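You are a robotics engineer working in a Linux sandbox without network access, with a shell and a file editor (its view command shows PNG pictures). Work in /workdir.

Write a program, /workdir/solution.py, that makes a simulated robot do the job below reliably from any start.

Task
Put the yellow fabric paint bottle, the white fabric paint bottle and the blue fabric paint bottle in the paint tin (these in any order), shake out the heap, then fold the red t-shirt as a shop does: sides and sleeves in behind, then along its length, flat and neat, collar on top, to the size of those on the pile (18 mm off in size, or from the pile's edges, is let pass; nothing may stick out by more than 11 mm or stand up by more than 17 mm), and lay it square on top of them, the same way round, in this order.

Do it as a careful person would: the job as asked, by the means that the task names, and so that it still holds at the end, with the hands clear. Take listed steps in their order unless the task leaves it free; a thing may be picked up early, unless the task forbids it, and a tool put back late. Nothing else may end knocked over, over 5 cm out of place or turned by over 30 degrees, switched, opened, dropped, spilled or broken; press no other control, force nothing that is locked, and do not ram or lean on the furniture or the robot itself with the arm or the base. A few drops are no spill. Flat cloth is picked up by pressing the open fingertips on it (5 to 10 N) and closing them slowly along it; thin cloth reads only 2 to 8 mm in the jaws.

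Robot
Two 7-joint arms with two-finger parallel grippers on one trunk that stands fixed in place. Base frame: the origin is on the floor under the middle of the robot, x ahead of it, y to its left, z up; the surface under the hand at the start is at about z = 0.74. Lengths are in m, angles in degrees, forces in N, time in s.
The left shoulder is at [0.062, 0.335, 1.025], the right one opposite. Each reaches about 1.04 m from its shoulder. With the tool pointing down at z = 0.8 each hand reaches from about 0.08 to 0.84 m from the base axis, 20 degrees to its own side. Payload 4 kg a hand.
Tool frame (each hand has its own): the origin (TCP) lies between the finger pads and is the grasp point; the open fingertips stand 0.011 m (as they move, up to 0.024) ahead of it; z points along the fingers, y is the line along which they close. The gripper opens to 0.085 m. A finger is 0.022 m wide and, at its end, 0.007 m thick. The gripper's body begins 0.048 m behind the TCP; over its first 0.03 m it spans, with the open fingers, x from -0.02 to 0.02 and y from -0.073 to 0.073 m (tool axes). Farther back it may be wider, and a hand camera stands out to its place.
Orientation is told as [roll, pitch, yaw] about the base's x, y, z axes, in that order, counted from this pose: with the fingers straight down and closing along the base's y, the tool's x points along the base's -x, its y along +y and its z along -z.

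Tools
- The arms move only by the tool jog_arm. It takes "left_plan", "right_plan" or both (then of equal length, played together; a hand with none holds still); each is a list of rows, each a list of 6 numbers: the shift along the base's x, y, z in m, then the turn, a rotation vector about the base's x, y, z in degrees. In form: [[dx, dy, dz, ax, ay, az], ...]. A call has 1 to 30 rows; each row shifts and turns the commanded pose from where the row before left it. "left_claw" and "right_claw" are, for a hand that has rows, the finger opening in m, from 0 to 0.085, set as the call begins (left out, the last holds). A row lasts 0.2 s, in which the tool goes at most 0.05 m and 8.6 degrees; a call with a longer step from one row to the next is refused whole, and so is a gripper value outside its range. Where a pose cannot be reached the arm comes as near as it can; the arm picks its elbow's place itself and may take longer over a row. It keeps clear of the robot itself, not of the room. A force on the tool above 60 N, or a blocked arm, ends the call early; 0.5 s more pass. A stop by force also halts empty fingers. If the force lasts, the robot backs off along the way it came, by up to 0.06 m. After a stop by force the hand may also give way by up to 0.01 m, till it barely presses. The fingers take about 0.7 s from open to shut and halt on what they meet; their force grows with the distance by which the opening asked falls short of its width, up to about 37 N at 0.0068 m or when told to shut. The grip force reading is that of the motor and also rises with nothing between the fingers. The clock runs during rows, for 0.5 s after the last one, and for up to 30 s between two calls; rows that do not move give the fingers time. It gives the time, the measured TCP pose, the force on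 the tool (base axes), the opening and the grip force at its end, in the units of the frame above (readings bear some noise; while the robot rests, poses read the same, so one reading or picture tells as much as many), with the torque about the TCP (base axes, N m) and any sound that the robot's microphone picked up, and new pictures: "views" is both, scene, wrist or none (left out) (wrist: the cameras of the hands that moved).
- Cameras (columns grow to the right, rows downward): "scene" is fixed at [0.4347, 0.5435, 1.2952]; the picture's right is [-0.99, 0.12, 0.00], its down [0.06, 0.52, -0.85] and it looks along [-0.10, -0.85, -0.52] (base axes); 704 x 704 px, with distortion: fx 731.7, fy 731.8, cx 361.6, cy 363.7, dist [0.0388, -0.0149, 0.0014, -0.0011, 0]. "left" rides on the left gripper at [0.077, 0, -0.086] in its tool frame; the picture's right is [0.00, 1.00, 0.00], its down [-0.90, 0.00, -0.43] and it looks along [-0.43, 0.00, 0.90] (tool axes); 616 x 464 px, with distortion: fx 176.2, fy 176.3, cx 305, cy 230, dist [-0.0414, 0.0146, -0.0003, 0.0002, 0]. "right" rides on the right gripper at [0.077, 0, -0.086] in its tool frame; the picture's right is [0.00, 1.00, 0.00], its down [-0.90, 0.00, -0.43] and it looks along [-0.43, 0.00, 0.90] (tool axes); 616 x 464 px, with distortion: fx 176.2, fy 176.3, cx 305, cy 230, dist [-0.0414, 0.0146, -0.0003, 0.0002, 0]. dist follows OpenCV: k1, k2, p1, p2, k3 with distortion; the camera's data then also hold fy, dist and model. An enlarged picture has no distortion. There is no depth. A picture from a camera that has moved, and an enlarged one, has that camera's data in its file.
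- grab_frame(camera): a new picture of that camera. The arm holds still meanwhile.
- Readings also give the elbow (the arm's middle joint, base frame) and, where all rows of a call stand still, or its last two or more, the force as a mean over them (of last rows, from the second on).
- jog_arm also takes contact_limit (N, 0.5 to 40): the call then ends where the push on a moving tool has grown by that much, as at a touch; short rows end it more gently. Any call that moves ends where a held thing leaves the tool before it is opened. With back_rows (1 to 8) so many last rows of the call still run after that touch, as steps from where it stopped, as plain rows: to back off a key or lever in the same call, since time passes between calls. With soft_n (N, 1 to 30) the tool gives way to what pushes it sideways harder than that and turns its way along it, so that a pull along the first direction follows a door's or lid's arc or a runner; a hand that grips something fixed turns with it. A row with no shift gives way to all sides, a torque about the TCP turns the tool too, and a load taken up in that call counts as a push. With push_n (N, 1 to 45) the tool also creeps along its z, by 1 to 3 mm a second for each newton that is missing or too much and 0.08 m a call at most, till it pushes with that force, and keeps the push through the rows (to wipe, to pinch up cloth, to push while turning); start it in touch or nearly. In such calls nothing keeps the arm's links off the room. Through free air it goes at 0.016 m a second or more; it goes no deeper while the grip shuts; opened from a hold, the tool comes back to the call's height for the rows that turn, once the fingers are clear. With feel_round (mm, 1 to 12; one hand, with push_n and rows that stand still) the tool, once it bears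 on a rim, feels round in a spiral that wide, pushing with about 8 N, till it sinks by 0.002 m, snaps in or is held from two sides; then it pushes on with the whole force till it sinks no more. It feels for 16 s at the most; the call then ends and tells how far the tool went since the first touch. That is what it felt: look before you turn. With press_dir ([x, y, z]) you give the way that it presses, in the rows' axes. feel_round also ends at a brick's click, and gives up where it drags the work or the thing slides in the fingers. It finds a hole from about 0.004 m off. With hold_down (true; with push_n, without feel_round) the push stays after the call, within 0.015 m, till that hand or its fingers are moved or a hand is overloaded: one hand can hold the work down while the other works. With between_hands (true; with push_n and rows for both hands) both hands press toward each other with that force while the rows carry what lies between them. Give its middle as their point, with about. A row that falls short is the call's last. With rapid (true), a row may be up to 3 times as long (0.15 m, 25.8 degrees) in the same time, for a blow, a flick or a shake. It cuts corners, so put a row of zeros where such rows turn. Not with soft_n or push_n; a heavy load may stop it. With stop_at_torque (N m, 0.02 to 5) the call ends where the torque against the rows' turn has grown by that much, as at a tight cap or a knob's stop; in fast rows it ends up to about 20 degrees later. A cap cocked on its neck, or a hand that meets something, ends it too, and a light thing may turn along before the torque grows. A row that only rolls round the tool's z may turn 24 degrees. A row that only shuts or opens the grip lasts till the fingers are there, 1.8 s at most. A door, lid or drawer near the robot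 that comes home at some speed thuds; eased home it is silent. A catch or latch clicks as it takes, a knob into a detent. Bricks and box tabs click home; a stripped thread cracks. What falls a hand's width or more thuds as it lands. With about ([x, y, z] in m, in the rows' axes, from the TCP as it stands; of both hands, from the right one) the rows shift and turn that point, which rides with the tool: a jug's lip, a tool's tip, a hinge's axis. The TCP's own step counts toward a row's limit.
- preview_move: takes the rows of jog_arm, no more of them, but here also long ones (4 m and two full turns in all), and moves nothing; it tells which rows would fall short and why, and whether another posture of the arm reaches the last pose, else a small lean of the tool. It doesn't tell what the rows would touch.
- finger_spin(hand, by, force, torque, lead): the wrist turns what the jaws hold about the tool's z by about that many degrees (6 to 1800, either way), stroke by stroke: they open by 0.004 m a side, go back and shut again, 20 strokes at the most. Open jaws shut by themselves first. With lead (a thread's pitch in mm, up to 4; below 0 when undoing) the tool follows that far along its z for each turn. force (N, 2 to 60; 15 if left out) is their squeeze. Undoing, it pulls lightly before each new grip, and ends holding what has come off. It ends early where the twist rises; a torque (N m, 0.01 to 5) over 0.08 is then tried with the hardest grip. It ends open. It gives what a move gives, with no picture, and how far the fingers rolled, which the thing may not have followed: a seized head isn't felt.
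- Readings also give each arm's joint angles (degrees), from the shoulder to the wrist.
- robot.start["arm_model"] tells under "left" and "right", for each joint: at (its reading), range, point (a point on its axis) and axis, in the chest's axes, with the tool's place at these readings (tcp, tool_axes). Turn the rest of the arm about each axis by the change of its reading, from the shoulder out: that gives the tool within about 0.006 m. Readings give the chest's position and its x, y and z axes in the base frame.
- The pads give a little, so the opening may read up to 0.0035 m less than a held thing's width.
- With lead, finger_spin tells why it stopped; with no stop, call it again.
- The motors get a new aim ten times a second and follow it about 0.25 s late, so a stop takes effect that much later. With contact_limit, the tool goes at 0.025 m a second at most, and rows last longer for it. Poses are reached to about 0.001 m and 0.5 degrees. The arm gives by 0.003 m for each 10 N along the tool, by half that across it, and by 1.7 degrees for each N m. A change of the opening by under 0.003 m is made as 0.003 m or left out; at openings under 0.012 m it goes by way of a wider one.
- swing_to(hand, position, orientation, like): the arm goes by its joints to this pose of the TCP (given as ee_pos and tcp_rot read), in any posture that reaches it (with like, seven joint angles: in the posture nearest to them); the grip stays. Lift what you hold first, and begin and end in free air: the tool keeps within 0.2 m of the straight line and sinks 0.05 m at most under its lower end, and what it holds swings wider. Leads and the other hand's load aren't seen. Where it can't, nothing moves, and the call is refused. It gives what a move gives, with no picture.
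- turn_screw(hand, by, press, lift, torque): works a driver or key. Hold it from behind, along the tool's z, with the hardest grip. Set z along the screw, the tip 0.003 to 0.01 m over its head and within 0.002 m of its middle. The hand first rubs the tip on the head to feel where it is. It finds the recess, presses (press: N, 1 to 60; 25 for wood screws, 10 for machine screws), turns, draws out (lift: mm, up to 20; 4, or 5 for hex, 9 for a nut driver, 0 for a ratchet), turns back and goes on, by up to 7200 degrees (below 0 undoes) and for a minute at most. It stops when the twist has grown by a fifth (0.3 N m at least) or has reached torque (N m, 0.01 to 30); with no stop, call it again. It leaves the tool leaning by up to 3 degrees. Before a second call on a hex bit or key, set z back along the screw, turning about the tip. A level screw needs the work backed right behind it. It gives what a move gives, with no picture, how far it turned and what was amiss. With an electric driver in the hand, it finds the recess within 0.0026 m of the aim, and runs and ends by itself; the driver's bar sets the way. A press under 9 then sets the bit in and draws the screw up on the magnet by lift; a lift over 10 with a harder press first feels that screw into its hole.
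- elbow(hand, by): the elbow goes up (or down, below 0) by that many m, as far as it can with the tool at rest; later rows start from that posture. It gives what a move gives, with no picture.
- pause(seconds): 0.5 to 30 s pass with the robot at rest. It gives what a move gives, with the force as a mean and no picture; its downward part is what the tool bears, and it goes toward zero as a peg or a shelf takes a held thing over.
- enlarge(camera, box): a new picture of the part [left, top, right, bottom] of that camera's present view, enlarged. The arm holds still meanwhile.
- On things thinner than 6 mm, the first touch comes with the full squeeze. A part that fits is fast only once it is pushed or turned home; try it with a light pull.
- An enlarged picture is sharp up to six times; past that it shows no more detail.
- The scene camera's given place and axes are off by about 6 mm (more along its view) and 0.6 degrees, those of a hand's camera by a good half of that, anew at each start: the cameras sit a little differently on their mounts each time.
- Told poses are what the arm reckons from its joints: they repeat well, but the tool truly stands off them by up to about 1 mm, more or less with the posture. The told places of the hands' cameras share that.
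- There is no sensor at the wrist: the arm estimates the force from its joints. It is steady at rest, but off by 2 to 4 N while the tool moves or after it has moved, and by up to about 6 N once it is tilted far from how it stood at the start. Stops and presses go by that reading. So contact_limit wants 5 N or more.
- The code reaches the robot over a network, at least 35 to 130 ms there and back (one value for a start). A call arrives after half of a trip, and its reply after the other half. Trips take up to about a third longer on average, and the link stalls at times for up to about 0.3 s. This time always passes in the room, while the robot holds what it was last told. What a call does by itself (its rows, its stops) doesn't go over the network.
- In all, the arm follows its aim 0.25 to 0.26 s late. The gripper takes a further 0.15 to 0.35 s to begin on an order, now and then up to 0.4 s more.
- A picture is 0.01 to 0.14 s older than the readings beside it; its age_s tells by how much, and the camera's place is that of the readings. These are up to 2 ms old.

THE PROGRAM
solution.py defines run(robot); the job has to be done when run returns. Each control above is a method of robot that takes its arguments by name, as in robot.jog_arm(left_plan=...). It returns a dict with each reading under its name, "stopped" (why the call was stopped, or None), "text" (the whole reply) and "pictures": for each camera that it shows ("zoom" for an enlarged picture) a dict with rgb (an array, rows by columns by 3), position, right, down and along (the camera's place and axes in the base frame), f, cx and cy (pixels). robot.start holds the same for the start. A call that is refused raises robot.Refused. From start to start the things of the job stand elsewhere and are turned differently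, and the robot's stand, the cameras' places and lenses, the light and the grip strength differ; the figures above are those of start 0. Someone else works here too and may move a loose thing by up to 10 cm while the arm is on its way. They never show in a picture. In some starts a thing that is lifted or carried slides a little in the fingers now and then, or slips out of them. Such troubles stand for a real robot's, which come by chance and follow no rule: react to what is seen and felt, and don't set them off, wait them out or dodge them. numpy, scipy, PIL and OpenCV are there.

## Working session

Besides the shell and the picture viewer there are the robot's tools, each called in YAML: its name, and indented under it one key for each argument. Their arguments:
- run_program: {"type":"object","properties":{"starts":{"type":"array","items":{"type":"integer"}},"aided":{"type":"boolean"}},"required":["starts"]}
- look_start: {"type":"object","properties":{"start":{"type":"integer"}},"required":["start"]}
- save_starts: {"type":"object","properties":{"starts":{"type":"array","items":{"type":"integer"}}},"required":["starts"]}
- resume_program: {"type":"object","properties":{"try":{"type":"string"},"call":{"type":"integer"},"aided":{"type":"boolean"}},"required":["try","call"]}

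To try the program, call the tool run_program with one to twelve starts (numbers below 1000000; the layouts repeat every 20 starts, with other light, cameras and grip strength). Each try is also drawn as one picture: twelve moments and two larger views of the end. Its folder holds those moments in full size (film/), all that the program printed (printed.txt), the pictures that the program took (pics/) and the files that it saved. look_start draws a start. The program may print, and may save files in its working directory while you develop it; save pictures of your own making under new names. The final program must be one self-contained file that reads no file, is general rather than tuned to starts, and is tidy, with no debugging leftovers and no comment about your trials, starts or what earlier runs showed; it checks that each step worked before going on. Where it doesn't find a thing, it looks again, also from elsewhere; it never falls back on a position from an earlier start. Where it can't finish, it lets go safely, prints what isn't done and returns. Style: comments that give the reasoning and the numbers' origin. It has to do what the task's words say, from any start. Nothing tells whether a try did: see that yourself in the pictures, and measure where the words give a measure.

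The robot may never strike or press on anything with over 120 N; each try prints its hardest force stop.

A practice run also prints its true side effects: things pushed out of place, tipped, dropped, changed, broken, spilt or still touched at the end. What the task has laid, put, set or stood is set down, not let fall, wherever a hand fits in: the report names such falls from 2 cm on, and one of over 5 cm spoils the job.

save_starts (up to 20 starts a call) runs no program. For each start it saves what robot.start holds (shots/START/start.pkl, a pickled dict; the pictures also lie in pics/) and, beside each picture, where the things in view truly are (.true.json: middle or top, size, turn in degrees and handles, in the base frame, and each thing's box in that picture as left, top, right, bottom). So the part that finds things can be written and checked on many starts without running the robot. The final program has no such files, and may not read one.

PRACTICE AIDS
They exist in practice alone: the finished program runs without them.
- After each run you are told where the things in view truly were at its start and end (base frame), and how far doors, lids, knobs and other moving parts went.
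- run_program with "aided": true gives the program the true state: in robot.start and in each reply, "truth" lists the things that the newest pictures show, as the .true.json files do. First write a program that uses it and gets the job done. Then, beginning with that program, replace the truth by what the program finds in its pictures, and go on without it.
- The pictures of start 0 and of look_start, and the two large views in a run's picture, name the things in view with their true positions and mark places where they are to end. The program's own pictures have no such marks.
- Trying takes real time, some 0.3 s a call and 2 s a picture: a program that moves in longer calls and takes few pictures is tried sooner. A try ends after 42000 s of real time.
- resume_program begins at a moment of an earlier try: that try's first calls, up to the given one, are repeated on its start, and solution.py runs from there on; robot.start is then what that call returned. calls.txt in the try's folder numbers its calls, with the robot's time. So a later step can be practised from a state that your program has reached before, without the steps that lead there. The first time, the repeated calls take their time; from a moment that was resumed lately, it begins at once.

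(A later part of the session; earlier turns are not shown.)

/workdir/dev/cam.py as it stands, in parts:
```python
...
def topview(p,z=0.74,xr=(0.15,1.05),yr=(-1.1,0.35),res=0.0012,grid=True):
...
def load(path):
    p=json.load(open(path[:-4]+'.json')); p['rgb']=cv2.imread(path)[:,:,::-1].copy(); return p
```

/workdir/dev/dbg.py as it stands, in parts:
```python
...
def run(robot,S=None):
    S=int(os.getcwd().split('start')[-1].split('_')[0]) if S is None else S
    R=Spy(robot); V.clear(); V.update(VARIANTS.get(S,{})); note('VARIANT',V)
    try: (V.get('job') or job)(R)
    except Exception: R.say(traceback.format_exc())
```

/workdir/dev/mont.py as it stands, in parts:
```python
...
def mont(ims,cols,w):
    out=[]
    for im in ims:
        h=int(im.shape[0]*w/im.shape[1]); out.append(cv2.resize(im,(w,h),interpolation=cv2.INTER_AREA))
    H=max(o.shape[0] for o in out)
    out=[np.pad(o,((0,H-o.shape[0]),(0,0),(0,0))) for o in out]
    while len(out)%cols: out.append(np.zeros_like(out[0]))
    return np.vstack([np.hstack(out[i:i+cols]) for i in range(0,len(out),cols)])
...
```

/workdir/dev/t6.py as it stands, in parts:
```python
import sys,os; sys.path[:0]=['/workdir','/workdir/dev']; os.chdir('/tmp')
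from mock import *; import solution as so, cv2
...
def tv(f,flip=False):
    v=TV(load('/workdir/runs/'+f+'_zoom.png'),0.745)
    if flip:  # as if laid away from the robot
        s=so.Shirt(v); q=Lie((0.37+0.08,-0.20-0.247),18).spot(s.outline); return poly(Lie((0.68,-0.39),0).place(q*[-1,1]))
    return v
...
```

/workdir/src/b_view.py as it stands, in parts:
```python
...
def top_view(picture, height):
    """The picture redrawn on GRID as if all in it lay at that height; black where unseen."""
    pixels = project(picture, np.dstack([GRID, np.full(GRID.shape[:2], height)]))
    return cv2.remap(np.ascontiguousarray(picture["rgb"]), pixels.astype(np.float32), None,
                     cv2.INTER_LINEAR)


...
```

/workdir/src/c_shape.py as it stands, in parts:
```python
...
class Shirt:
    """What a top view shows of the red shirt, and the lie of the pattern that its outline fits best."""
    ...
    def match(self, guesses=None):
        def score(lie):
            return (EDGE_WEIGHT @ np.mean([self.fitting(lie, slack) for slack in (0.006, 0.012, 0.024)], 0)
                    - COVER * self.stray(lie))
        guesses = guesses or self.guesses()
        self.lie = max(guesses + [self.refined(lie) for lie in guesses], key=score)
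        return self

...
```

```bash
cd /workdir; for s in 21 47 22 26 28 31; do echo "=== $s"; grep -v '^[0-9]* [a-z]' runs/013_start$s/log.txt | grep -v '^      \|^locate\|^bottle\|^again\|^tin' | cut -c1-330; grep '^[0-9]* jog' runs/013_start$s/log.txt | tail -1 | cut -c1-40; done
```

```text
=== 21
VARIANT {'low': 1, 'ramp': 0.05, 'pat': 8}
missing []
pile (([ 0.4384, -0.6969]), (21.1)) (([ 0.4404, -0.6919]), (20.3))
pile (([ 0.3832, -0.8696]), (1.0)) (([ 0.3852, -0.8666]), (0.0))
mount [-0.0008 -0.0024  0.0001 -0.0052  0.0037 -0.0002]
STATE 0.028 [ 0.32  -0.042] -88.0     0.00 0.00 0.04 [[0.0, 0.0, 0.163, 0.253, 0.197], [0.0, 0.0, 0.097, 0.049, 0.099]]
OP heap
tail [ 0.674 -0.239] 0.412
tail [ 0.55  -0.199] 0.432
STATE 0.083 [ 0.877 -0.256] -156.0     0.00 0.28 0.46 [[0.0, -0.1, 0.077, 0.262, 0.199], [0.0, -0.179, -0.17, -0.138, -0.067]]
OP ends {'left': ([ 0.70227879, -0.15806667]), 'right': ([ 0.48366562, -0.48627129])}
STATE 0.138 [ 0.492 -0.573] 107.4 HEM YOKE   0.50 0.32 0.95 [[0.155, 0.145, 0.109, 0.095, 0.155], [-0.151, -0.164, -0.173, -0.257, -0.211]]
OP right cuff
tail [ 0.765 -0.222] 0.463
STATE 0.119 [ 0.771 -0.235] -136.0  YOKE UP  0.14 0.39 1.00 [[-0.093, -0.013, 0.083, 0.236, 0.178], [-0.155, -0.163, -0.171, -0.26, -0.211]]
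OP cuffs {'left': ([ 0.3477451 , -0.29118301]), 'right': ([ 0.68197753, -0.62850187])}
STATE 0.131 [ 0.505 -0.384] 16.0 HEM    1.00 1.00 0.00 [[0.173, 0.175, 0.178, 0.25, 0.0], [-0.179, -0.177, -0.174, -0.255, 0.0]]
OP hem {'left': ([ 0.457, -0.227]), 'right': ([ 0.5604, -0.5528])}
STATE 0.104 [ 0.225 -0.398] 10.6     0.00 0.74 0.00 [[0.0, 0.174, 0.175, 0.259, 0.0], [0.0, -0.177, -0.173, -0.255, 0.0]]
OP ends {'left': ([ 0.50268817, -0.09530108]), 'right': ([ 0.2547    , -0.23030714])}
STATE 0.123 [ 0.494 -0.565] 90.0 HEM    0.00 0.82 0.00 [[0.178, 0.17, 0.172, 0.256, 0.0], [0.014, -0.172, -0.172, -0.258, 0.0]]
OP right cuff
tail [ 0.747 -0.208] 0.467
STATE 0.116 [ 0.782 -0.254] -140.0  YOKE UP  0.14 0.47 0.96 [[-0.107, -0.024, 0.08, 0.238, 0.165], [-0.17, -0.172, -0.174, -0.252, -0.211]]
Traceback (most recent call last):
  File "solution.py", line 1336, in run
    try: (V.get('job') or job)(R)
  File "solution.py", line 1290, in job
    do_shirt(arms)
    ~~~~~~~~^^^^^^
  File "solution.py", line 1258, in do_shirt
    shirt = spread(arms)
  File "solution.py", line 1072, in spread
    if overtime(): raise Stuck("overtime")  #D
<run_path>.Stuck: overtime

182 jog_a t=370.2 real=6081 {'left_claw'
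=== 47
VARIANT {'shift': 0.13, 'drift': 0.1, 'order': -1, 'ramp': 0.09, 'tw': 0.05}
missing []
pile (([ 0.4385, -0.6727]), (-5.4)) (([ 0.4425, -0.6707]), (-5.9))
pile (([ 0.3871, -0.867 ]), (1.1)) (([ 0.3911, -0.865 ]), (0.1))
mount [ 0.0035 -0.      0.0105  0.0013 -0.0112 -0.0004]
STATE 0.027 [ 0.791 -0.124] -168.0     0.00 0.00 0.20 [[0.0, 0.0, 0.0, 0.244, 0.227], [0.0, 0.0, 0.0, 0.06, 0.05]]
OP heap
tail [ 0.55  -0.358] 0.28
tail [ 0.597 -0.281] 0.356
tail [ 0.548 -0.187] 0.444
STATE 0.118 [ 0.799 -0.24 ] -138.1  YOKE UP  0.05 0.04 1.00 [[-0.074, 0.012, 0.091, 0.229, 0.184], [-0.155, -0.141, -0.164, -0.256, -0.203]]
OP cuffs {'left': ([ 0.37823368, -0.28289347]), 'right': ([ 0.68540571, -0.62761714])}
STATE 0.123 [ 0.347 -0.419] 4.0 HEM    0.97 0.96 0.00 [[0.161, 0.175, 0.174, 0.237, 0.0], [-0.168, -0.17, -0.173, -0.255, 0.0]]
OP hem {'left': ([ 0.3432, -0.2544]), 'right': ([ 0.355, -0.581])}
STATE 0.164 [ 0.313 -0.516] 16.0 HEM YOKE  FLAT 0.98 0.99 1.00 [[0.167, 0.173, 0.174, 0.208, 0.186], [-0.168, -0.167, -0.172, -0.221, -0.195]]
STEREO flat {'centre': [0.55, -0.45, 0.745], 'corners': [[0.274, -0.362, 0.749], [0.361, -0.681, 0.742], [0.757, -0.593, 0.748], [0.644, -0.226, 0.753]], 'top_z': 0.769, 'own_corners': [[0.361, -0.681, 0.742], [0.282, -0.352, 0.762], [0.575, -0.246, 0.741], [0.68, -0.587, 0.747]], 'lies_open': 0.93, 'neck': [0.764, -0.391, 0.742
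left spots {'left': ([0.337     , 0.18892588]), 'right': ([0.0334512 , 0.15436376])}
SLIPPED
AGAIN 0.164 [ 0.313 -0.516] 16.0 HEM YOKE  FLAT 0.98 0.99 1.00 [[0.166, 0.173, 0.174, 0.208, 0.189], [-0.168, -0.167, -0.172, -0.22, -0.195]]
left spots {'left': ([0.337     , 0.19002843]), 'right': ([0.03325756, 0.15296287])}
SLIPPED
AGAIN 0.164 [ 0.313 -0.516] 16.0 HEM YOKE  FLAT 0.98 0.99 1.00 [[0.167, 0.173, 0.174, 0.208, 0.189], [-0.168, -0.167, -0.171, -0.22, -0.195]]
left spots {'left': ([0.337     , 0.18947715]), 'right': ([0.0334512 , 0.15436376])}
SLIPPED
AGAIN 0.164 [ 0.312 -0.513] 15.2 HEM YOKE  FLAT 0.97 0.99 1.00 [[0.164, 0.172, 0.174, 0.207, 0.188], [-0.172, -0.17, -0.172, -0.218, -0.194]]
Traceback (most recent call last):
  File "solution.py", line 1336, in run
    try: (V.get('job') or job)(R)
  File "solution.py", line 1290, in job
    do_shirt(arms)
    ~~~~~~~~^^^^^^
  File "solution.py", line 1260, in do_shirt
    shirt = tried(arms, fold_right_side, tried(arms, fold_left_side, shirt))
  File "solution.py", line 1135, in tried
    raise Stuck("the cloth slips")
<run_path>.Stuck: the cloth slips

166 jog_a t=315.8 real=3617 {'left_claw'
=== 22
VARIANT {'order': 1, 'cw': 0.05, 'ci': 0.012, 'ramp': 0.13, 'tw': 0.03, 'pat': 20}
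missing []
pile (([ 0.4187, -0.7185]), (12.4)) (([ 0.4207, -0.7295]), (11.6))
pile (([ 0.3841, -0.8555]), (0.7)) (([ 0.3851, -0.8665]), (-0.3))
mount [ 0.0069  0.      0.0004 -0.0021  0.     -0.0025]
STATE 0.029 [ 0.658 -0.639] 98.3     0.00 0.00 0.04 [[0.0, 0.0, 0.163, 0.258, 0.181], [0.0, 0.0, 0.101, 0.045, 0.096]]
OP heap
tail [ 0.628 -0.191] 0.447
tail [ 0.557 -0.22 ] 0.411
tail [ 0.62  -0.177] 0.458
STATE 0.100 [ 0.789 -0.594] 129.0  YOKE   0.00 0.00 0.95 [[0.134, 0.138, 0.16, 0.258, 0.205], [0.094, 0.044, -0.047, -0.141, -0.219]]
OP cuffs {'left': ([ 0.69525333, -0.14987556]), 'right': ([ 0.38392615, -0.48595692])}
STATE 0.126 [ 0.358 -0.394] 0.8 HEM  UP  0.97 0.99 0.00 [[0.168, 0.171, 0.173, 0.228, 0.0], [-0.17, -0.171, -0.173, -0.25, 0.0]]
OP right cuff
tail [ 0.689 -0.216] 0.438
STATE 0.118 [ 0.789 -0.241] -136.0  YOKE UP  0.00 0.36 1.00 [[-0.083, -0.026, 0.083, 0.229, 0.195], [-0.149, -0.166, -0.172, -0.252, -0.205]]
OP cuffs {'left': ([ 0.36587195, -0.3079939 ]), 'right': ([ 0.70832157, -0.66185882])}
STATE 0.131 [ 0.334 -0.378] 0.0 HEM    0.95 1.00 0.00 [[0.172, 0.174, 0.174, 0.24, 0.0], [-0.162, -0.174, -0.178, -0.254, 0.0]]
OP hem {'left': ([ 0.3292, -0.2124]), 'right': ([ 0.3372, -0.5336])}
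STATE 0.161 [ 0.281 -0.392] 13.7 HEM YOKE  FLAT 0.98 1.00 1.00 [[0.169, 0.171, 0.174, 0.217, 0.198], [-0.164, -0.171, -0.173, -0.204, -0.187]]
STEREO flat {'centre': [0.517, -0.334, 0.745], 'corners': [[0.23, -0.229, 0.744], [0.322, -0.55, 0.756], [0.716, -0.478, 0.75], [0.62, -0.103, 0.75]], 'top_z': 0.777, 'own_corners': [[0.328, -0.543, 0.742], [0.23, -0.229, 0.744], [0.572, -0.152, 0.741], [0.63, -0.468, 0.741]], 'lies_open': 0.9, 'neck': [0.728, -0.288, 0.742]}
left spots {'left': ([0.337    , 0.1972554]), 'right': ([0.01414261, 0.15367007])}
LEFT 0.130 [ 0.277 -0.383] 13.1  YOKE   0.69 0.50 0.88 [[0.101, 0.106, 0.109, 0.109, 0.111], [-0.167, -0.174, -0.174, -0.211, -0.189]]
right spot [ 0.337      -0.18915272] -0.11521601191948067
RIGHT 0.102 [ 0.277 -0.383] 13.1  YOKE   0.67 0.07 0.71 [[0.1, 0.103, 0.104, 0.102, 0.104], [-0.162, -0.13, -0.109, -0.103, -0.107]]
right spot [ 0.05003883 -0.15004356] -0.11521601191948067
RIGHT 0.098 [ 0.277 -0.383] 13.1  YOKE   0.62 0.00 0.71 [[0.1, 0.103, 0.104, 0.102, 0.104], [-0.113, -0.116, -0.111, -0.104, -0.107]]
STEREO strip {'centre': [0.517, -0.331, 0.748], 'corners': [[0.242, -0.294, 0.743], [0.305, -0.494, 0.751], [0.741, -0.387, 0.746], [0.691, -0.18, 0.746]], 'top_z': 0.777, 'own_corners': [[0.311, -0.444, 0.76], [0.255, -0.317, 0.763], [0.601, -0.23, 0.754], [0.606, -0.381, 0.758]], 'lies_open': 0.57, 'neck': [0.728, -0.285, 0.74
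STRIP [ 0.279 -0.392] 14.3 [[0.108, 0.108, 0.109, 0.109, 0.109, 0.108, 0.108, 0.107, 0.105, 0.104, 0.104, 0.104, 0.104], [-0.107, -0.109, -0.11, -0.109, -0.109, -0.109, -0.106, -0.104, -0.103, -0.102, -0.104, -0.106, -0.106]] 0.47324312102042876 {'left': ([0.44438426, 0.0821183 ]), 'right': ([ 0.4457246 , -0.08440479])}
HEM [0.014 0.014 0.023 0.026 0.026 0.027 0.024 0.022 0.016] [[0.115, 0.115, 0.116], [-0.102, -0.104, -0.105]]
PACKET [ 0.398 -0.362] 13.7 [0.238 0.224]
STEREO packet {'centre': [0.405, -0.361, 0.753], 'corners': [[0.266, -0.282, 0.742], [0.317, -0.486, 0.749], [0.53, -0.445, 0.751], [0.476, -0.229, 0.751]], 'top_z': 0.778, 'own_corners': [[0.323, -0.435, 0.754], [0.281, -0.31, 0.757], [0.365, -0.29, 0.753], [0.446, -0.441, 0.749]], 'lies_open': 0.29, 'neck': [0.299, -0.398, 0.7
pile (([ 0.383 , -0.8616]), (0.7)) (([ 0.383 , -0.8736]), (-0.0))
pile (([ 0.7039, -0.2978]), (-164.8)) (([ 0.7119, -0.2938]), (-165.8))
drag spots {'left': ([0.10427892, 0.08312624]), 'right': ([ 0.106927  , -0.08273887])}
LAID [-0.01  -0.001] -0.1 [0.232 0.222] [-0.125 -0.111] [0.105 0.109]
STEREO laid {'centre': [0.702, -0.299, 0.799], 'corners': [[0.56, -0.22, 0.784], [0.609, -0.431, 0.795], [0.83, -0.38, 0.795], [0.772, -0.168, 0.804]], 'top_z': 0.819, 'own_corners': [[0.616, -0.376, 0.801], [0.569, -0.255, 0.799], [0.655, -0.226, 0.8], [0.741, -0.383, 0.797]], 'lies_open': 0.29, 'neck': [0.596, -0.337, 0.794]}
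STEREO home {'centre': [0.704, -0.298, 0.799], 'corners': [[0.565, -0.219, 0.78], [0.61, -0.428, 0.789], [0.832, -0.38, 0.797], [0.776, -0.168, 0.806]], 'top_z': 0.819, 'own_corners': [[0.615, -0.374, 0.799], [0.571, -0.253, 0.796], [0.658, -0.225, 0.8], [0.743, -0.382, 0.797]], 'lies_open': 0.29, 'neck': [0.596, -0.336, 0.792]}
STEREO patted {'centre': [0.704, -0.298, 0.799], 'corners': [[0.565, -0.219, 0.78], [0.61, -0.428, 0.789], [0.832, -0.38, 0.797], [0.776, -0.168, 0.806]], 'top_z': 0.819, 'own_corners': [[0.615, -0.374, 0.799], [0.571, -0.253, 0.796], [0.658, -0.225, 0.8], [0.743, -0.382, 0.797]], 'lies_open': 0.29, 'neck': [0.596, -0.336, 0.792
272 jog_a t=510.1 real=7724 {'left_claw'
=== 26
VARIANT {'shift': 0.13, 'order': 1, 'cw': 0.045, 'ci': 0.015, 'rise': 0.1, 'ramp': 0.05, 'tw': 0.06, 'pat': 8}
missing []
pile (([ 0.4336, -0.6825]), (-1.8)) (([ 0.4376, -0.6795]), (-2.8))
pile (([ 0.3862, -0.8702]), (1.6)) (([ 0.3902, -0.8672]), (0.8))
mount [ 0.002   0.0017  0.0007  0.0008  0.0032 -0.0007]
STATE 0.029 [ 0.303 -0.055] -84.0     0.00 0.00 0.04 [[0.0, 0.0, 0.166, 0.249, 0.189], [0.0, 0.0, 0.098, 0.044, 0.094]]
OP heap
tail [ 0.663 -0.224] 0.424
tail [ 0.512 -0.202] 0.432
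STATE 0.075 [ 0.954 -0.46 ] 174.5     0.00 0.00 0.80 [[0.0, 0.0, 0.181, 0.184, 0.139], [0.0, 0.0, 0.177, -0.285, -0.195]]
OP ends {'left': ([ 0.50125773, -0.41611856]), 'right': ([ 0.68156383, -0.62673936])}
STATE 0.076 [ 0.522 -0.696] 92.0  YOKE   0.00 0.42 0.80 [[0.157, 0.166, 0.189, 0.229, 0.205], [0.127, 0.102, 0.015, -0.045, -0.11]]
OP cuffs {'left': ([ 0.59989905, -0.29435962]), 'right': ([ 0.2911443 , -0.35636456])}
STATE 0.108 [ 0.773 -0.36 ] -157.4     0.07 0.51 0.52 [[-0.121, 0.063, 0.095, 0.08, 0.067], [-0.173, -0.162, -0.193, -0.254, -0.202]]
OP ends {'left': ([ 0.68918455, -0.22361373]), 'right': ([ 0.68415   , -0.55121429])}
STATE 0.134 [ 0.712 -0.462] -178.9 HEM  UP  0.98 0.83 0.23 [[0.169, 0.174, 0.172, 0.214, -0.02], [-0.175, -0.164, -0.154, -0.15, -0.15]]
OP hem {'left': ([ 0.6996, -0.2872]), 'right': ([ 0.7088, -0.6256])}
STATE 0.164 [ 0.309 -0.524] 23.7 HEM YOKE   0.45 0.92 1.00 [[0.17, 0.175, 0.176, 0.212, 0.174], [-0.173, -0.175, -0.178, -0.256, -0.206]]
OP hem {'left': ([ 0.2752, -0.3464]), 'right': ([ 0.375, -0.689])}
STATE 0.161 [ 0.298 -0.52 ] 18.5 HEM YOKE   0.45 0.92 1.00 [[0.178, 0.178, 0.175, 0.2, 0.175], [-0.173, -0.18, -0.183, -0.224, -0.2]]
OP hem {'left': ([ 0.2752, -0.3424]), 'right': ([ 0.3644, -0.6848])}
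STATE 0.161 [ 0.294 -0.523] 18.6 HEM YOKE   0.41 0.94 1.00 [[0.176, 0.177, 0.177, 0.208, 0.183], [-0.176, -0.18, -0.182, -0.21, -0.201]]
OP cuffs {'left': ([ 0.51848968, -0.24040118]), 'right': ([ 0.71276214, -0.58320874])}
STATE 0.137 [ 0.343 -0.312] -14.9 HEM    1.00 0.99 0.00 [[0.175, 0.176, 0.181, 0.21, -0.108], [-0.174, -0.177, -0.176, -0.212, -0.193]]
OP hem {'left': ([ 0.3924, -0.1512]), 'right': ([ 0.30366667, -0.47766667])}
STATE 0.172 [ 0.325 -0.513] 15.8 HEM YOKE  FLAT 0.93 1.00 1.00 [[0.175, 0.178, 0.181, 0.214, 0.201], [-0.175, -0.175, -0.177, -0.211, -0.201]]
STEREO flat {'centre': [0.552, -0.446, 0.744], 'corners': [[0.267, -0.356, 0.748], [0.363, -0.674, 0.746], [0.763, -0.591, 0.745], [0.659, -0.218, 0.744]], 'top_z': 0.764, 'own_corners': [[0.374, -0.676, 0.745], [0.267, -0.356, 0.748], [0.62, -0.263, 0.741], [0.691, -0.582, 0.747]], 'lies_open': 0.93, 'neck': [0.763, -0.389, 0.7
left spots {'left': ([0.337     , 0.19854833]), 'right': ([0.00892997, 0.15777561])}
LEFT 0.140 [ 0.285 -0.401] 15.8  YOKE   0.66 0.50 0.84 [[0.108, 0.113, 0.111, 0.105, 0.101], [-0.171, -0.173, -0.175, -0.251, -0.21]]
right spot [ 0.337      -0.24995614] -0.11545767099735217
RIGHT 0.105 [ 0.276 -0.372] 10.7  YOKE   0.55 0.12 0.68 [[0.08, 0.089, 0.097, 0.103, 0.105], [-0.163, -0.144, -0.124, -0.107, -0.101]]
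right spot [ 0.02725822 -0.15046631] -0.11545767099735217
RIGHT 0.098 [ 0.274 -0.375] 10.8  YOKE   0.40 0.00 0.68 [[0.072, 0.087, 0.096, 0.102, 0.106], [-0.118, -0.121, -0.122, -0.108, -0.101]]
STEREO strip {'centre': [0.512, -0.336, 0.748], 'corners': [[0.242, -0.319, 0.748], [0.295, -0.483, 0.745], [0.743, -0.373, 0.744], [0.696, -0.193, 0.746]], 'top_z': 0.785, 'own_corners': [[0.308, -0.437, 0.754], [0.255, -0.355, 0.762], [0.585, -0.223, 0.761], [0.601, -0.285, 0.761]], 'lies_open': 0.54, 'neck': [0.726, -0.281, 0
STRIP [ 0.279 -0.401] 14.8 [[0.098, 0.101, 0.103, 0.104, 0.106, 0.106, 0.106, 0.106, 0.106, 0.106, 0.105, 0.105, 0.104], [-0.099, -0.102, -0.102, -0.104, -0.108, -0.11, -0.11, -0.108, -0.105, -0.104, -0.105, -0.103, -0.101]] 0.47595650731194544 {'left': ([0.44764509, 0.08225844]), 'right': ([ 0.44603456, -0.07987794])}
HEM [ 0.041  0.031  0.023  0.014  0.009  0.002  0.002 -0.013 -0.014] [[0.114, 0.113, 0.092], [-0.072, -0.106, -0.11]]
PACKET [ 0.378 -0.371] 18.6 [0.25  0.225]
STEREO packet {'centre': [0.388, -0.363, 0.753], 'corners': [[0.232, -0.324, 0.743], [0.298, -0.494, 0.743], [0.522, -0.438, 0.757], [0.444, -0.236, 0.744]], 'top_z': 0.777, 'own_corners': [[0.31, -0.443, 0.75], [0.246, -0.369, 0.754], [0.375, -0.26, 0.753], [0.389, -0.33, 0.751]], 'lies_open': 0.29, 'neck': [0.287, -0.389, 0.75
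pile (([ 0.3849, -0.8729]), (2.1)) (([ 0.3879, -0.8709]), (1.1))
pile (([ 0.6806, -0.2626]), (-159.8)) (([ 0.6756, -0.2656]), (-160.8))
drag spots {'left': ([0.08997239, 0.08378146]), 'right': ([ 0.10130018, -0.08441238])}
LAID [0.002 0.002] -1.0 [0.246 0.227] [-0.12  -0.111] [0.122 0.116]
STEREO laid {'centre': [0.691, -0.252, 0.798], 'corners': [[0.53, -0.207, 0.762], [0.606, -0.391, 0.79], [0.826, -0.319, 0.808], [0.743, -0.123, 0.796]], 'top_z': 0.821, 'own_corners': [[0.612, -0.335, 0.796], [0.542, -0.257, 0.777], [0.676, -0.152, 0.789], [0.687, -0.224, 0.798]], 'lies_open': 0.3, 'neck': [0.597, -0.281, 0.793
STEREO home {'centre': [0.418, -0.687, 0.798], 'corners': [[0.316, -0.575, 0.807], [0.321, -0.788, 0.794], [0.55, -0.787, 0.76], [0.549, -0.589, 0.789]], 'top_z': 0.821, 'own_corners': [[0.522, -0.639, 0.797], [0.559, -0.738, 0.777], [0.396, -0.785, 0.787], [0.412, -0.714, 0.798]], 'lies_open': 0.29, 'neck': [0.517, -0.695, 0.79
285 jog_a t=564.3 real=9101 {'left_claw'
=== 28
VARIANT {'low': 1, 'order': -1, 'cw': 0.07, 'ci': 0.025, 'rise': 0.11, 'ramp': 0.07, 'tw': 0.04, 'topple': ('yellow', -110), 'drop': (0.7, 0.05)}
missing []
pile (([ 0.427 , -0.6914]), (-1.0)) (([ 0.431 , -0.6904]), (-1.7))
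pile (([ 0.388 , -0.8631]), (0.1)) (([ 0.391 , -0.8611]), (-0.9))
mount [-0.0013 -0.001   0.0105  0.0021 -0.0001 -0.0003]
STATE 0.028 [ 0.315 -0.049] -86.4     0.00 0.00 0.02 [[0.0, 0.0, 0.165, 0.249, 0.19], [0.0, 0.0, 0.099, 0.048, 0.1]]
OP heap
tail [ 0.665 -0.241] 0.409
tail [ 0.616 -0.21 ] 0.426
STATE 0.068 [ 0.975 -0.437] 176.0     0.00 0.00 0.68 [[0.0, 0.0, 0.0, 0.218, 0.157], [0.0, 0.0, 0.0, -0.259, -0.146]]
OP ends {'left': ([ 0.6574015 , -0.17050374]), 'right': ([ 0.50217668, -0.4894841 ])}
STATE 0.128 [ 0.514 -0.562] 116.3  YOKE   0.19 0.36 0.82 [[0.028, 0.151, 0.117, 0.077, 0.087], [-0.146, -0.166, -0.178, -0.258, -0.207]]
OP right cuff
tail [ 0.762 -0.234] 0.452
STATE 0.116 [ 0.768 -0.241] -136.2  YOKE UP  0.16 0.32 1.00 [[-0.082, -0.013, 0.076, 0.234, 0.172], [-0.15, -0.162, -0.17, -0.257, -0.21]]
OP cuffs {'left': ([ 0.34681734, -0.3004582 ]), 'right': ([ 0.6796748 , -0.62424932])}
STATE 0.128 [ 0.517 -0.384] 16.0 HEM    0.98 1.00 0.00 [[0.17, 0.173, 0.177, 0.249, 0.0], [-0.181, -0.178, -0.174, -0.248, 0.0]]
OP hem {'left': ([ 0.4712, -0.2324]), 'right': ([ 0.5704, -0.5568])}
STATE 0.104 [ 0.215 -0.393] 9.3     0.00 0.75 0.00 [[0.0, 0.172, 0.175, 0.269, 0.0], [0.0, -0.176, -0.171, -0.253, 0.0]]
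OP ends {'left': ([ 0.49135032, -0.09728662]), 'right': ([ 0.25761092, -0.2271058 ])}
STATE 0.116 [ 0.326 -0.098] -52.3     0.00 0.10 0.46 [[0.0, -0.038, 0.119, 0.264, 0.122], [0.0, -0.157, -0.174, -0.266, -0.206]]
Traceback (most recent call last):
  File "solution.py", line 1336, in run
    try: (V.get('job') or job)(R)
  File "solution.py", line 1290, in job
    do_shirt(arms)
    ~~~~~~~~^^^^^^
  File "solution.py", line 1258, in do_shirt
    shirt = spread(arms)
  File "solution.py", line 1072, in spread
    if overtime(): raise Stuck("overtime")  #D
<run_path>.Stuck: overtime

287 jog_a t=543.7 real=6102 {'left_claw'
=== 31
VARIANT {'shift': 0.13, 'drift': 0.1, 'order': 1, 'cw': 0.06, 'ci': 0.02, 'rise': 0.18, 'ramp': 0.035, 'tw': 0.05, 'pat': 15}
missing []
pile (([ 0.4214, -0.7563]), (7.0)) (([ 0.4274, -0.7563]), (6.0))
pile (([ 0.3871, -0.8623]), (0.4)) (([ 0.3931, -0.8693]), (-0.1))
mount [ 0.0001 -0.0013  0.0105  0.0016 -0.0007 -0.0012]
STATE 0.027 [ 0.234 -0.659] 74.3     0.00 0.00 0.16 [[0.0, 0.0, 0.0, -0.045, -0.049], [0.0, 0.0, 0.0, -0.262, -0.211]]
OP heap
tail [ 0.585 -0.298] 0.338
tail [ 0.571 -0.27 ] 0.364
tail [ 0.601 -0.221] 0.415
STATE 0.107 [ 0.817 -0.254] -134.2  YOKE UP  0.00 0.25 1.00 [[-0.12, -0.022, 0.056, 0.137, 0.192], [-0.165, -0.151, -0.167, -0.257, -0.205]]
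OP cuffs {'left': ([ 0.40029236, -0.32287708]), 'right': ([ 0.66562025, -0.66009494])}
STATE 0.136 [ 0.314 -0.356] -9.3 HEM    1.00 1.00 0.00 [[0.173, 0.175, 0.174, 0.262, -0.124], [-0.176, -0.175, -0.173, -0.2, -0.193]]
OP hem {'left': ([ 0.339, -0.199]), 'right': ([ 0.291, -0.527])}
STATE 0.167 [ 0.316 -0.509] 14.2 HEM YOKE  FLAT 1.00 1.00 1.00 [[0.174, 0.175, 0.175, 0.211, 0.196], [-0.177, -0.174, -0.173, -0.215, -0.199]]
STEREO flat {'centre': [0.55, -0.449, 0.745], 'corners': [[0.273, -0.351, 0.746], [0.356, -0.678, 0.75], [0.759, -0.595, 0.744], [0.646, -0.218, 0.75]], 'top_z': 0.767, 'own_corners': [[0.356, -0.673, 0.742], [0.28, -0.346, 0.741], [0.595, -0.258, 0.741], [0.683, -0.585, 0.741]], 'lies_open': 0.91, 'neck': [0.763, -0.398, 0.742]
left spots {'left': ([0.337     , 0.19596991]), 'right': ([0.02554662, 0.16088949])}
LEFT 0.134 [ 0.28  -0.392] 14.4  YOKE   0.79 0.50 0.84 [[0.104, 0.103, 0.103, 0.1, 0.099], [-0.17, -0.172, -0.176, -0.255, -0.211]]
right spot [ 0.337      -0.24970338] -0.12228681745429128
RIGHT 0.105 [ 0.28  -0.392] 14.4  YOKE   0.78 0.07 0.71 [[0.104, 0.102, 0.103, 0.102, 0.101], [-0.162, -0.137, -0.12, -0.11, -0.11]]
right spot [ 0.02703307 -0.15767731] -0.12228681745429128
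RIGHT 0.100 [ 0.279 -0.395] 14.1  YOKE   0.57 0.00 0.71 [[0.094, 0.098, 0.104, 0.105, 0.106], [-0.119, -0.121, -0.118, -0.107, -0.106]]
STEREO strip {'centre': [0.515, -0.337, 0.747], 'corners': [[0.242, -0.317, 0.745], [0.303, -0.503, 0.752], [0.737, -0.384, 0.748], [0.691, -0.187, 0.746]], 'top_z': 0.777, 'own_corners': [[0.301, -0.472, 0.762], [0.272, -0.354, 0.77], [0.583, -0.238, 0.763], [0.599, -0.307, 0.757]], 'lies_open': 0.56, 'neck': [0.726, -0.283, 0.
STRIP [ 0.283 -0.41 ] 16.6 [[0.108, 0.108, 0.109, 0.11, 0.11, 0.11, 0.11, 0.109, 0.109, 0.107, 0.106, 0.106, 0.105], [-0.107, -0.108, -0.109, -0.112, -0.113, -0.112, -0.109, -0.107, -0.105, -0.104, -0.106, -0.108, -0.107]] 0.474969052569897 {'left': ([0.43823224, 0.08235906]), 'right': ([ 0.43461268, -0.08514089])}
HEM [0.031 0.036 0.036 0.039 0.041 0.041 0.04  0.039 0.04 ] [[0.123, 0.124, 0.246], [-0.094, -0.098, -0.102]]
PACKET [ 0.408 -0.368] 13.5 [0.253 0.228]
STEREO packet {'centre': [0.418, -0.369, 0.754], 'corners': [[0.285, -0.288, 0.746], [0.35, -0.495, 0.767], [0.553, -0.446, 0.761], [0.484, -0.234, 0.744]], 'top_z': 0.784, 'own_corners': [[0.34, -0.449, 0.75], [0.311, -0.328, 0.753], [0.373, -0.306, 0.75], [0.409, -0.456, 0.752]], 'lies_open': 0.3, 'neck': [0.302, -0.407, 0.742
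pile (([ 0.385 , -0.8621]), (0.2)) (([ 0.388 , -0.8591]), (-0.5))
pile (([ 0.7181, -0.2907]), (-165.6)) (([ 0.7131, -0.2937]), (-166.3))
drag spots {'left': ([0.09750883, 0.08584498]), 'right': ([ 0.10614872, -0.08679545])}
LAID [-0.01   0.005] -2.0 [0.247 0.23 ] [-0.132 -0.109] [0.11  0.115]
STEREO laid {'centre': [0.718, -0.289, 0.798], 'corners': [[0.593, -0.208, 0.8], [0.636, -0.406, 0.778], [0.848, -0.368, 0.802], [0.787, -0.153, 0.797]], 'top_z': 0.826, 'own_corners': [[0.638, -0.362, 0.775], [0.616, -0.248, 0.805], [0.678, -0.228, 0.796], [0.705, -0.378, 0.8]], 'lies_open': 0.28, 'neck': [0.609, -0.32, 0.773]}
STEREO home {'centre': [0.424, -0.76, 0.798], 'corners': [[0.304, -0.667, 0.8], [0.337, -0.887, 0.796], [0.536, -0.857, 0.798], [0.518, -0.652, 0.778]], 'top_z': 0.825, 'own_corners': [[0.512, -0.696, 0.775], [0.52, -0.814, 0.803], [0.456, -0.826, 0.796], [0.448, -0.674, 0.799]], 'lies_open': 0.28, 'neck': [0.537, -0.742, 0.775]
STEREO patted {'centre': [0.426, -0.76, 0.794], 'corners': [[0.303, -0.668, 0.799], [0.34, -0.888, 0.797], [0.55, -0.841, 0.78], [0.517, -0.65, 0.778]], 'top_z': 0.824, 'own_corners': [[0.513, -0.695, 0.775], [0.52, -0.813, 0.777], [0.458, -0.826, 0.793], [0.449, -0.673, 0.799]], 'lies_open': 0.28, 'neck': [0.541, -0.738, 0.773]
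248 jog_a t=457.1 real=6825 {'left_claw'
```

```bash
cd /workdir; cat > dev/tags.py <<'E'
"""tags.py run : picture file for each tagged log line"""
import sys,glob,re
def tags(d):
    L=open(d+'/log.txt').read().split('\n'); Z=sorted(glob.glob(d+'/pics/*_zoom.png')); k=-1; out=[]
    for l in L:
        if re.match(r'\d+ enlarge',l): k+=1; n=int(l.split()[0])
        elif re.match(r'[A-Z]{3,} |tail|pile',l) and not l.startswith(('OP','VARIANT')) and k>=0: out.append((l.split()[0]+('-'+l.split()[1] if l.startswith('STEREO') else ''),Z[k],n,Z[k-1],l))
    return out
if __name__=='__main__':
    for r in sys.argv[1:]:
        print(r,*[f'{t[0]}:{t[1][-12:-9]}#{t[2]}' for t in tags('/workdir/runs/'+r)])
E
cat > dev/tm.py <<'E'
"""tm.py out cols width regex half z run... : rectified views at tagged lines, centred on the red shirt"""
import sys,re; sys.path[:0]=['/workdir','/workdir/dev']
from cam import *; from mont import mont; from tags import tags; import solution as so
out,cols,W,pat,h,z=sys.argv[1],int(sys.argv[2]),int(sys.argv[3]),sys.argv[4],float(sys.argv[5]),float(sys.argv[6]); ims=[]
for r in sys.argv[7:]:
    for t in tags('/workdir/runs/'+r):
        if re.fullmatch(pat,t[0]):
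            p=load(t[1]); s=so.Shirt(so.top_view(p,z)); x,y=(s.points.min(0)+s.points.max(0))/2 if s.area>0.004 else (0.55,-0.35)
            im=topview(p,z,(x-h,x+h),(y-h,y+h),2*h/W); cv2.putText(im,f'{r[1:3]}/{r[9:]} {t[0]} {t[1][-12:-9]} #{t[2]}',(30,32),0,0.55,(0,255,255),2); ims.append(im)
cv2.imwrite(out,mont(ims,cols,W),[1,88])
E
python3 dev/tags.py $(cd runs; ls -d 013*); python3 dev/tm.py v/a.jpg 3 600 'STEREO-(packet|laid|home)' 0.18 0.79 013_start22 013_start26 013_start31
```

```text
013_start21 pile:084#68 pile:093#76 STATE:103#84 tail:111#91 tail:122#101 STATE:132#111 STATE:143#121 tail:151#128 STATE:161#138 STATE:172#148 STATE:181#156 STATE:191#166 tail:199#173 STATE:209#183
013_start22 pile:084#68 pile:094#76 STATE:103#84 tail:111#91 tail:122#101 tail:133#111 STATE:143#121 STATE:154#131 tail:161#138 STATE:171#148 STATE:182#158 STATE:192#168 STEREO-flat:196#172 LEFT:207#182 RIGHT:215#190 RIGHT:224#199 STEREO-strip:228#203 STRIP:228#203 HEM:234#209 PACKET:240#215 STEREO-packet:244#219 pile:246#221 pile:255#230 LAID:266#241 STEREO-laid:270#245 STEREO-home:280#255 STEREO-patted:297#271
013_start26 pile:085#68 pile:095#76 STATE:104#84 tail:112#91 tail:123#101 STATE:133#111 STATE:144#121 STATE:156#132 STATE:168#143 STATE:179#153 STATE:190#164 STATE:200#174 STATE:210#184 STATE:220#194 STEREO-flat:224#198 LEFT:236#209 RIGHT:244#217 RIGHT:253#226 STEREO-strip:257#230 STRIP:257#230 HEM:263#236 PACKET:269#242 STEREO-packet:273#246 pile:275#248 pile:284#257 LAID:295#268 STEREO-laid:299#272 STEREO-home:311#284
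013_start28 pile:225#190 pile:234#198 STATE:242#206 tail:250#213 tail:260#223 STATE:270#233 STATE:280#243 tail:287#250 STATE:297#260 STATE:307#270 STATE:315#278 STATE:325#288
013_start31 pile:084#68 pile:094#76 STATE:103#84 tail:111#91 tail:122#101 tail:132#111 STATE:142#121 STATE:153#131 STATE:164#141 STEREO-flat:168#145 LEFT:180#156 RIGHT:189#164 RIGHT:198#173 STEREO-strip:202#177 STRIP:202#177 HEM:209#183 PACKET:215#189 STEREO-packet:219#193 pile:221#195 pile:231#204 LAID:243#215 STEREO-laid:247#219 STEREO-home:259#231 STEREO-patted:275#247
013_start47 pile:084#68 pile:093#76 STATE:103#84 tail:110#91 tail:121#101 tail:132#111 STATE:142#121 STATE:153#131 STATE:164#141 STEREO-flat:168#145 AGAIN:177#153 AGAIN:185#160 AGAIN:192#167
```

View /workdir/v/a.jpg

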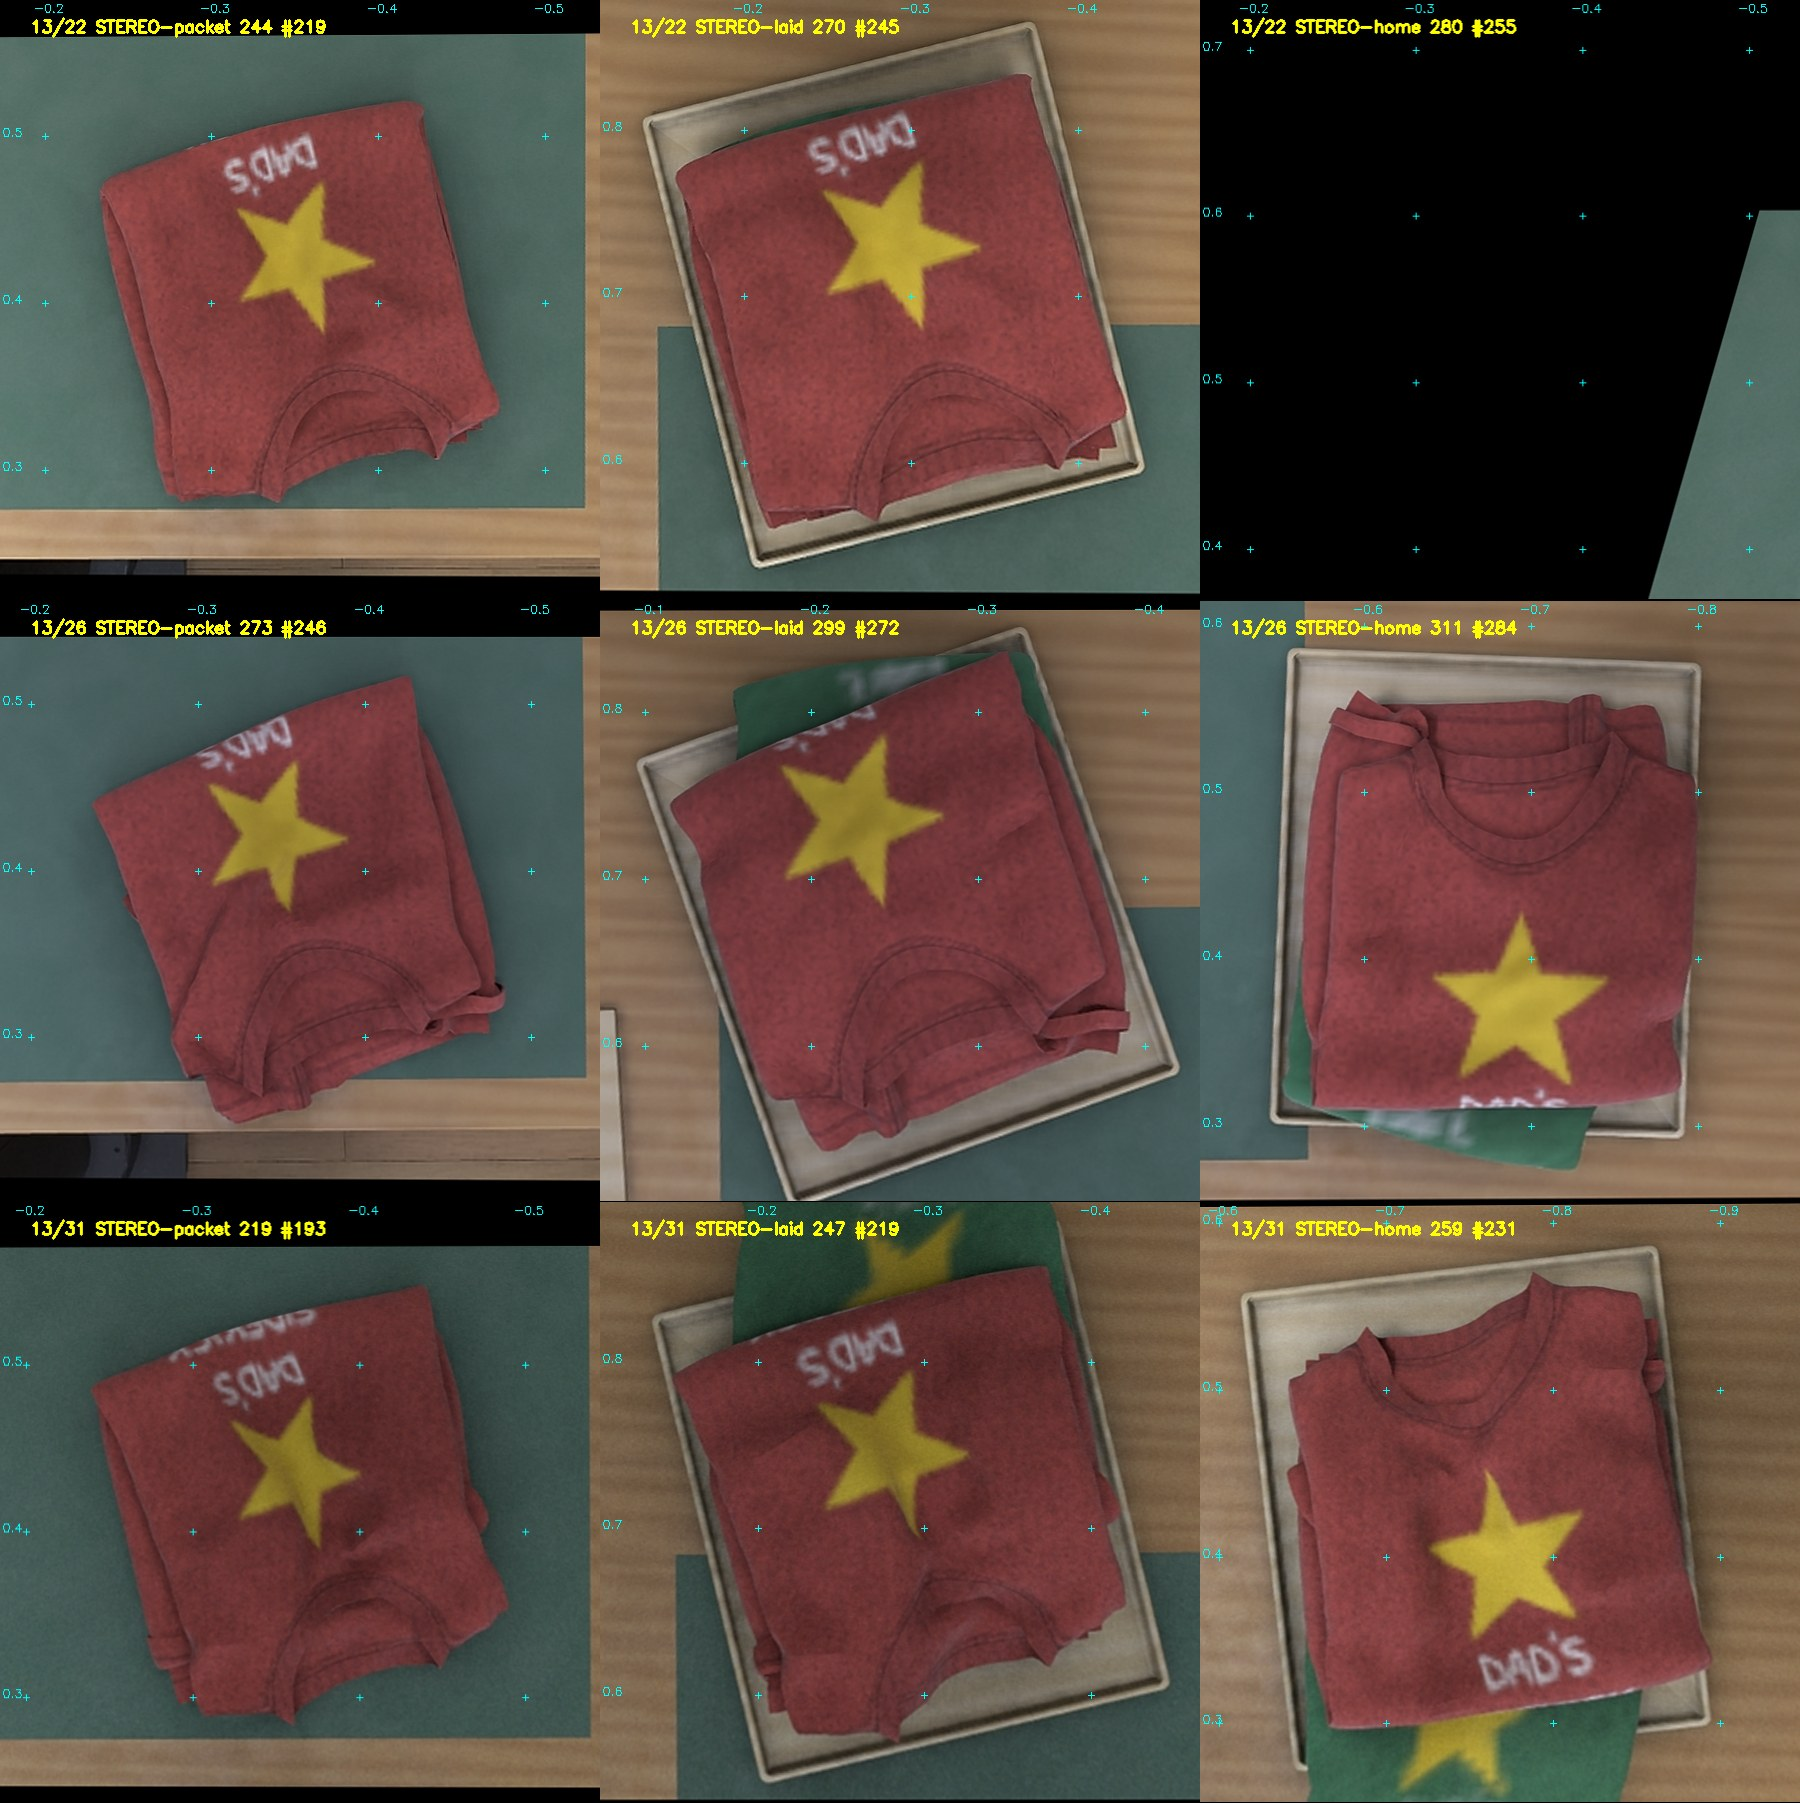

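```bash
cd /workdir; python3 dev/tm.py v/a.jpg 5 400 'STATE' 0.33 0.745 013_start21 013_start28 013_start26; python3 dev/tm.py v/b.jpg 5 400 'STATE' 0.33 0.745 013_start22 013_start31 013_start47
```

```text
(no output)
```

View /workdir/v/a.jpg

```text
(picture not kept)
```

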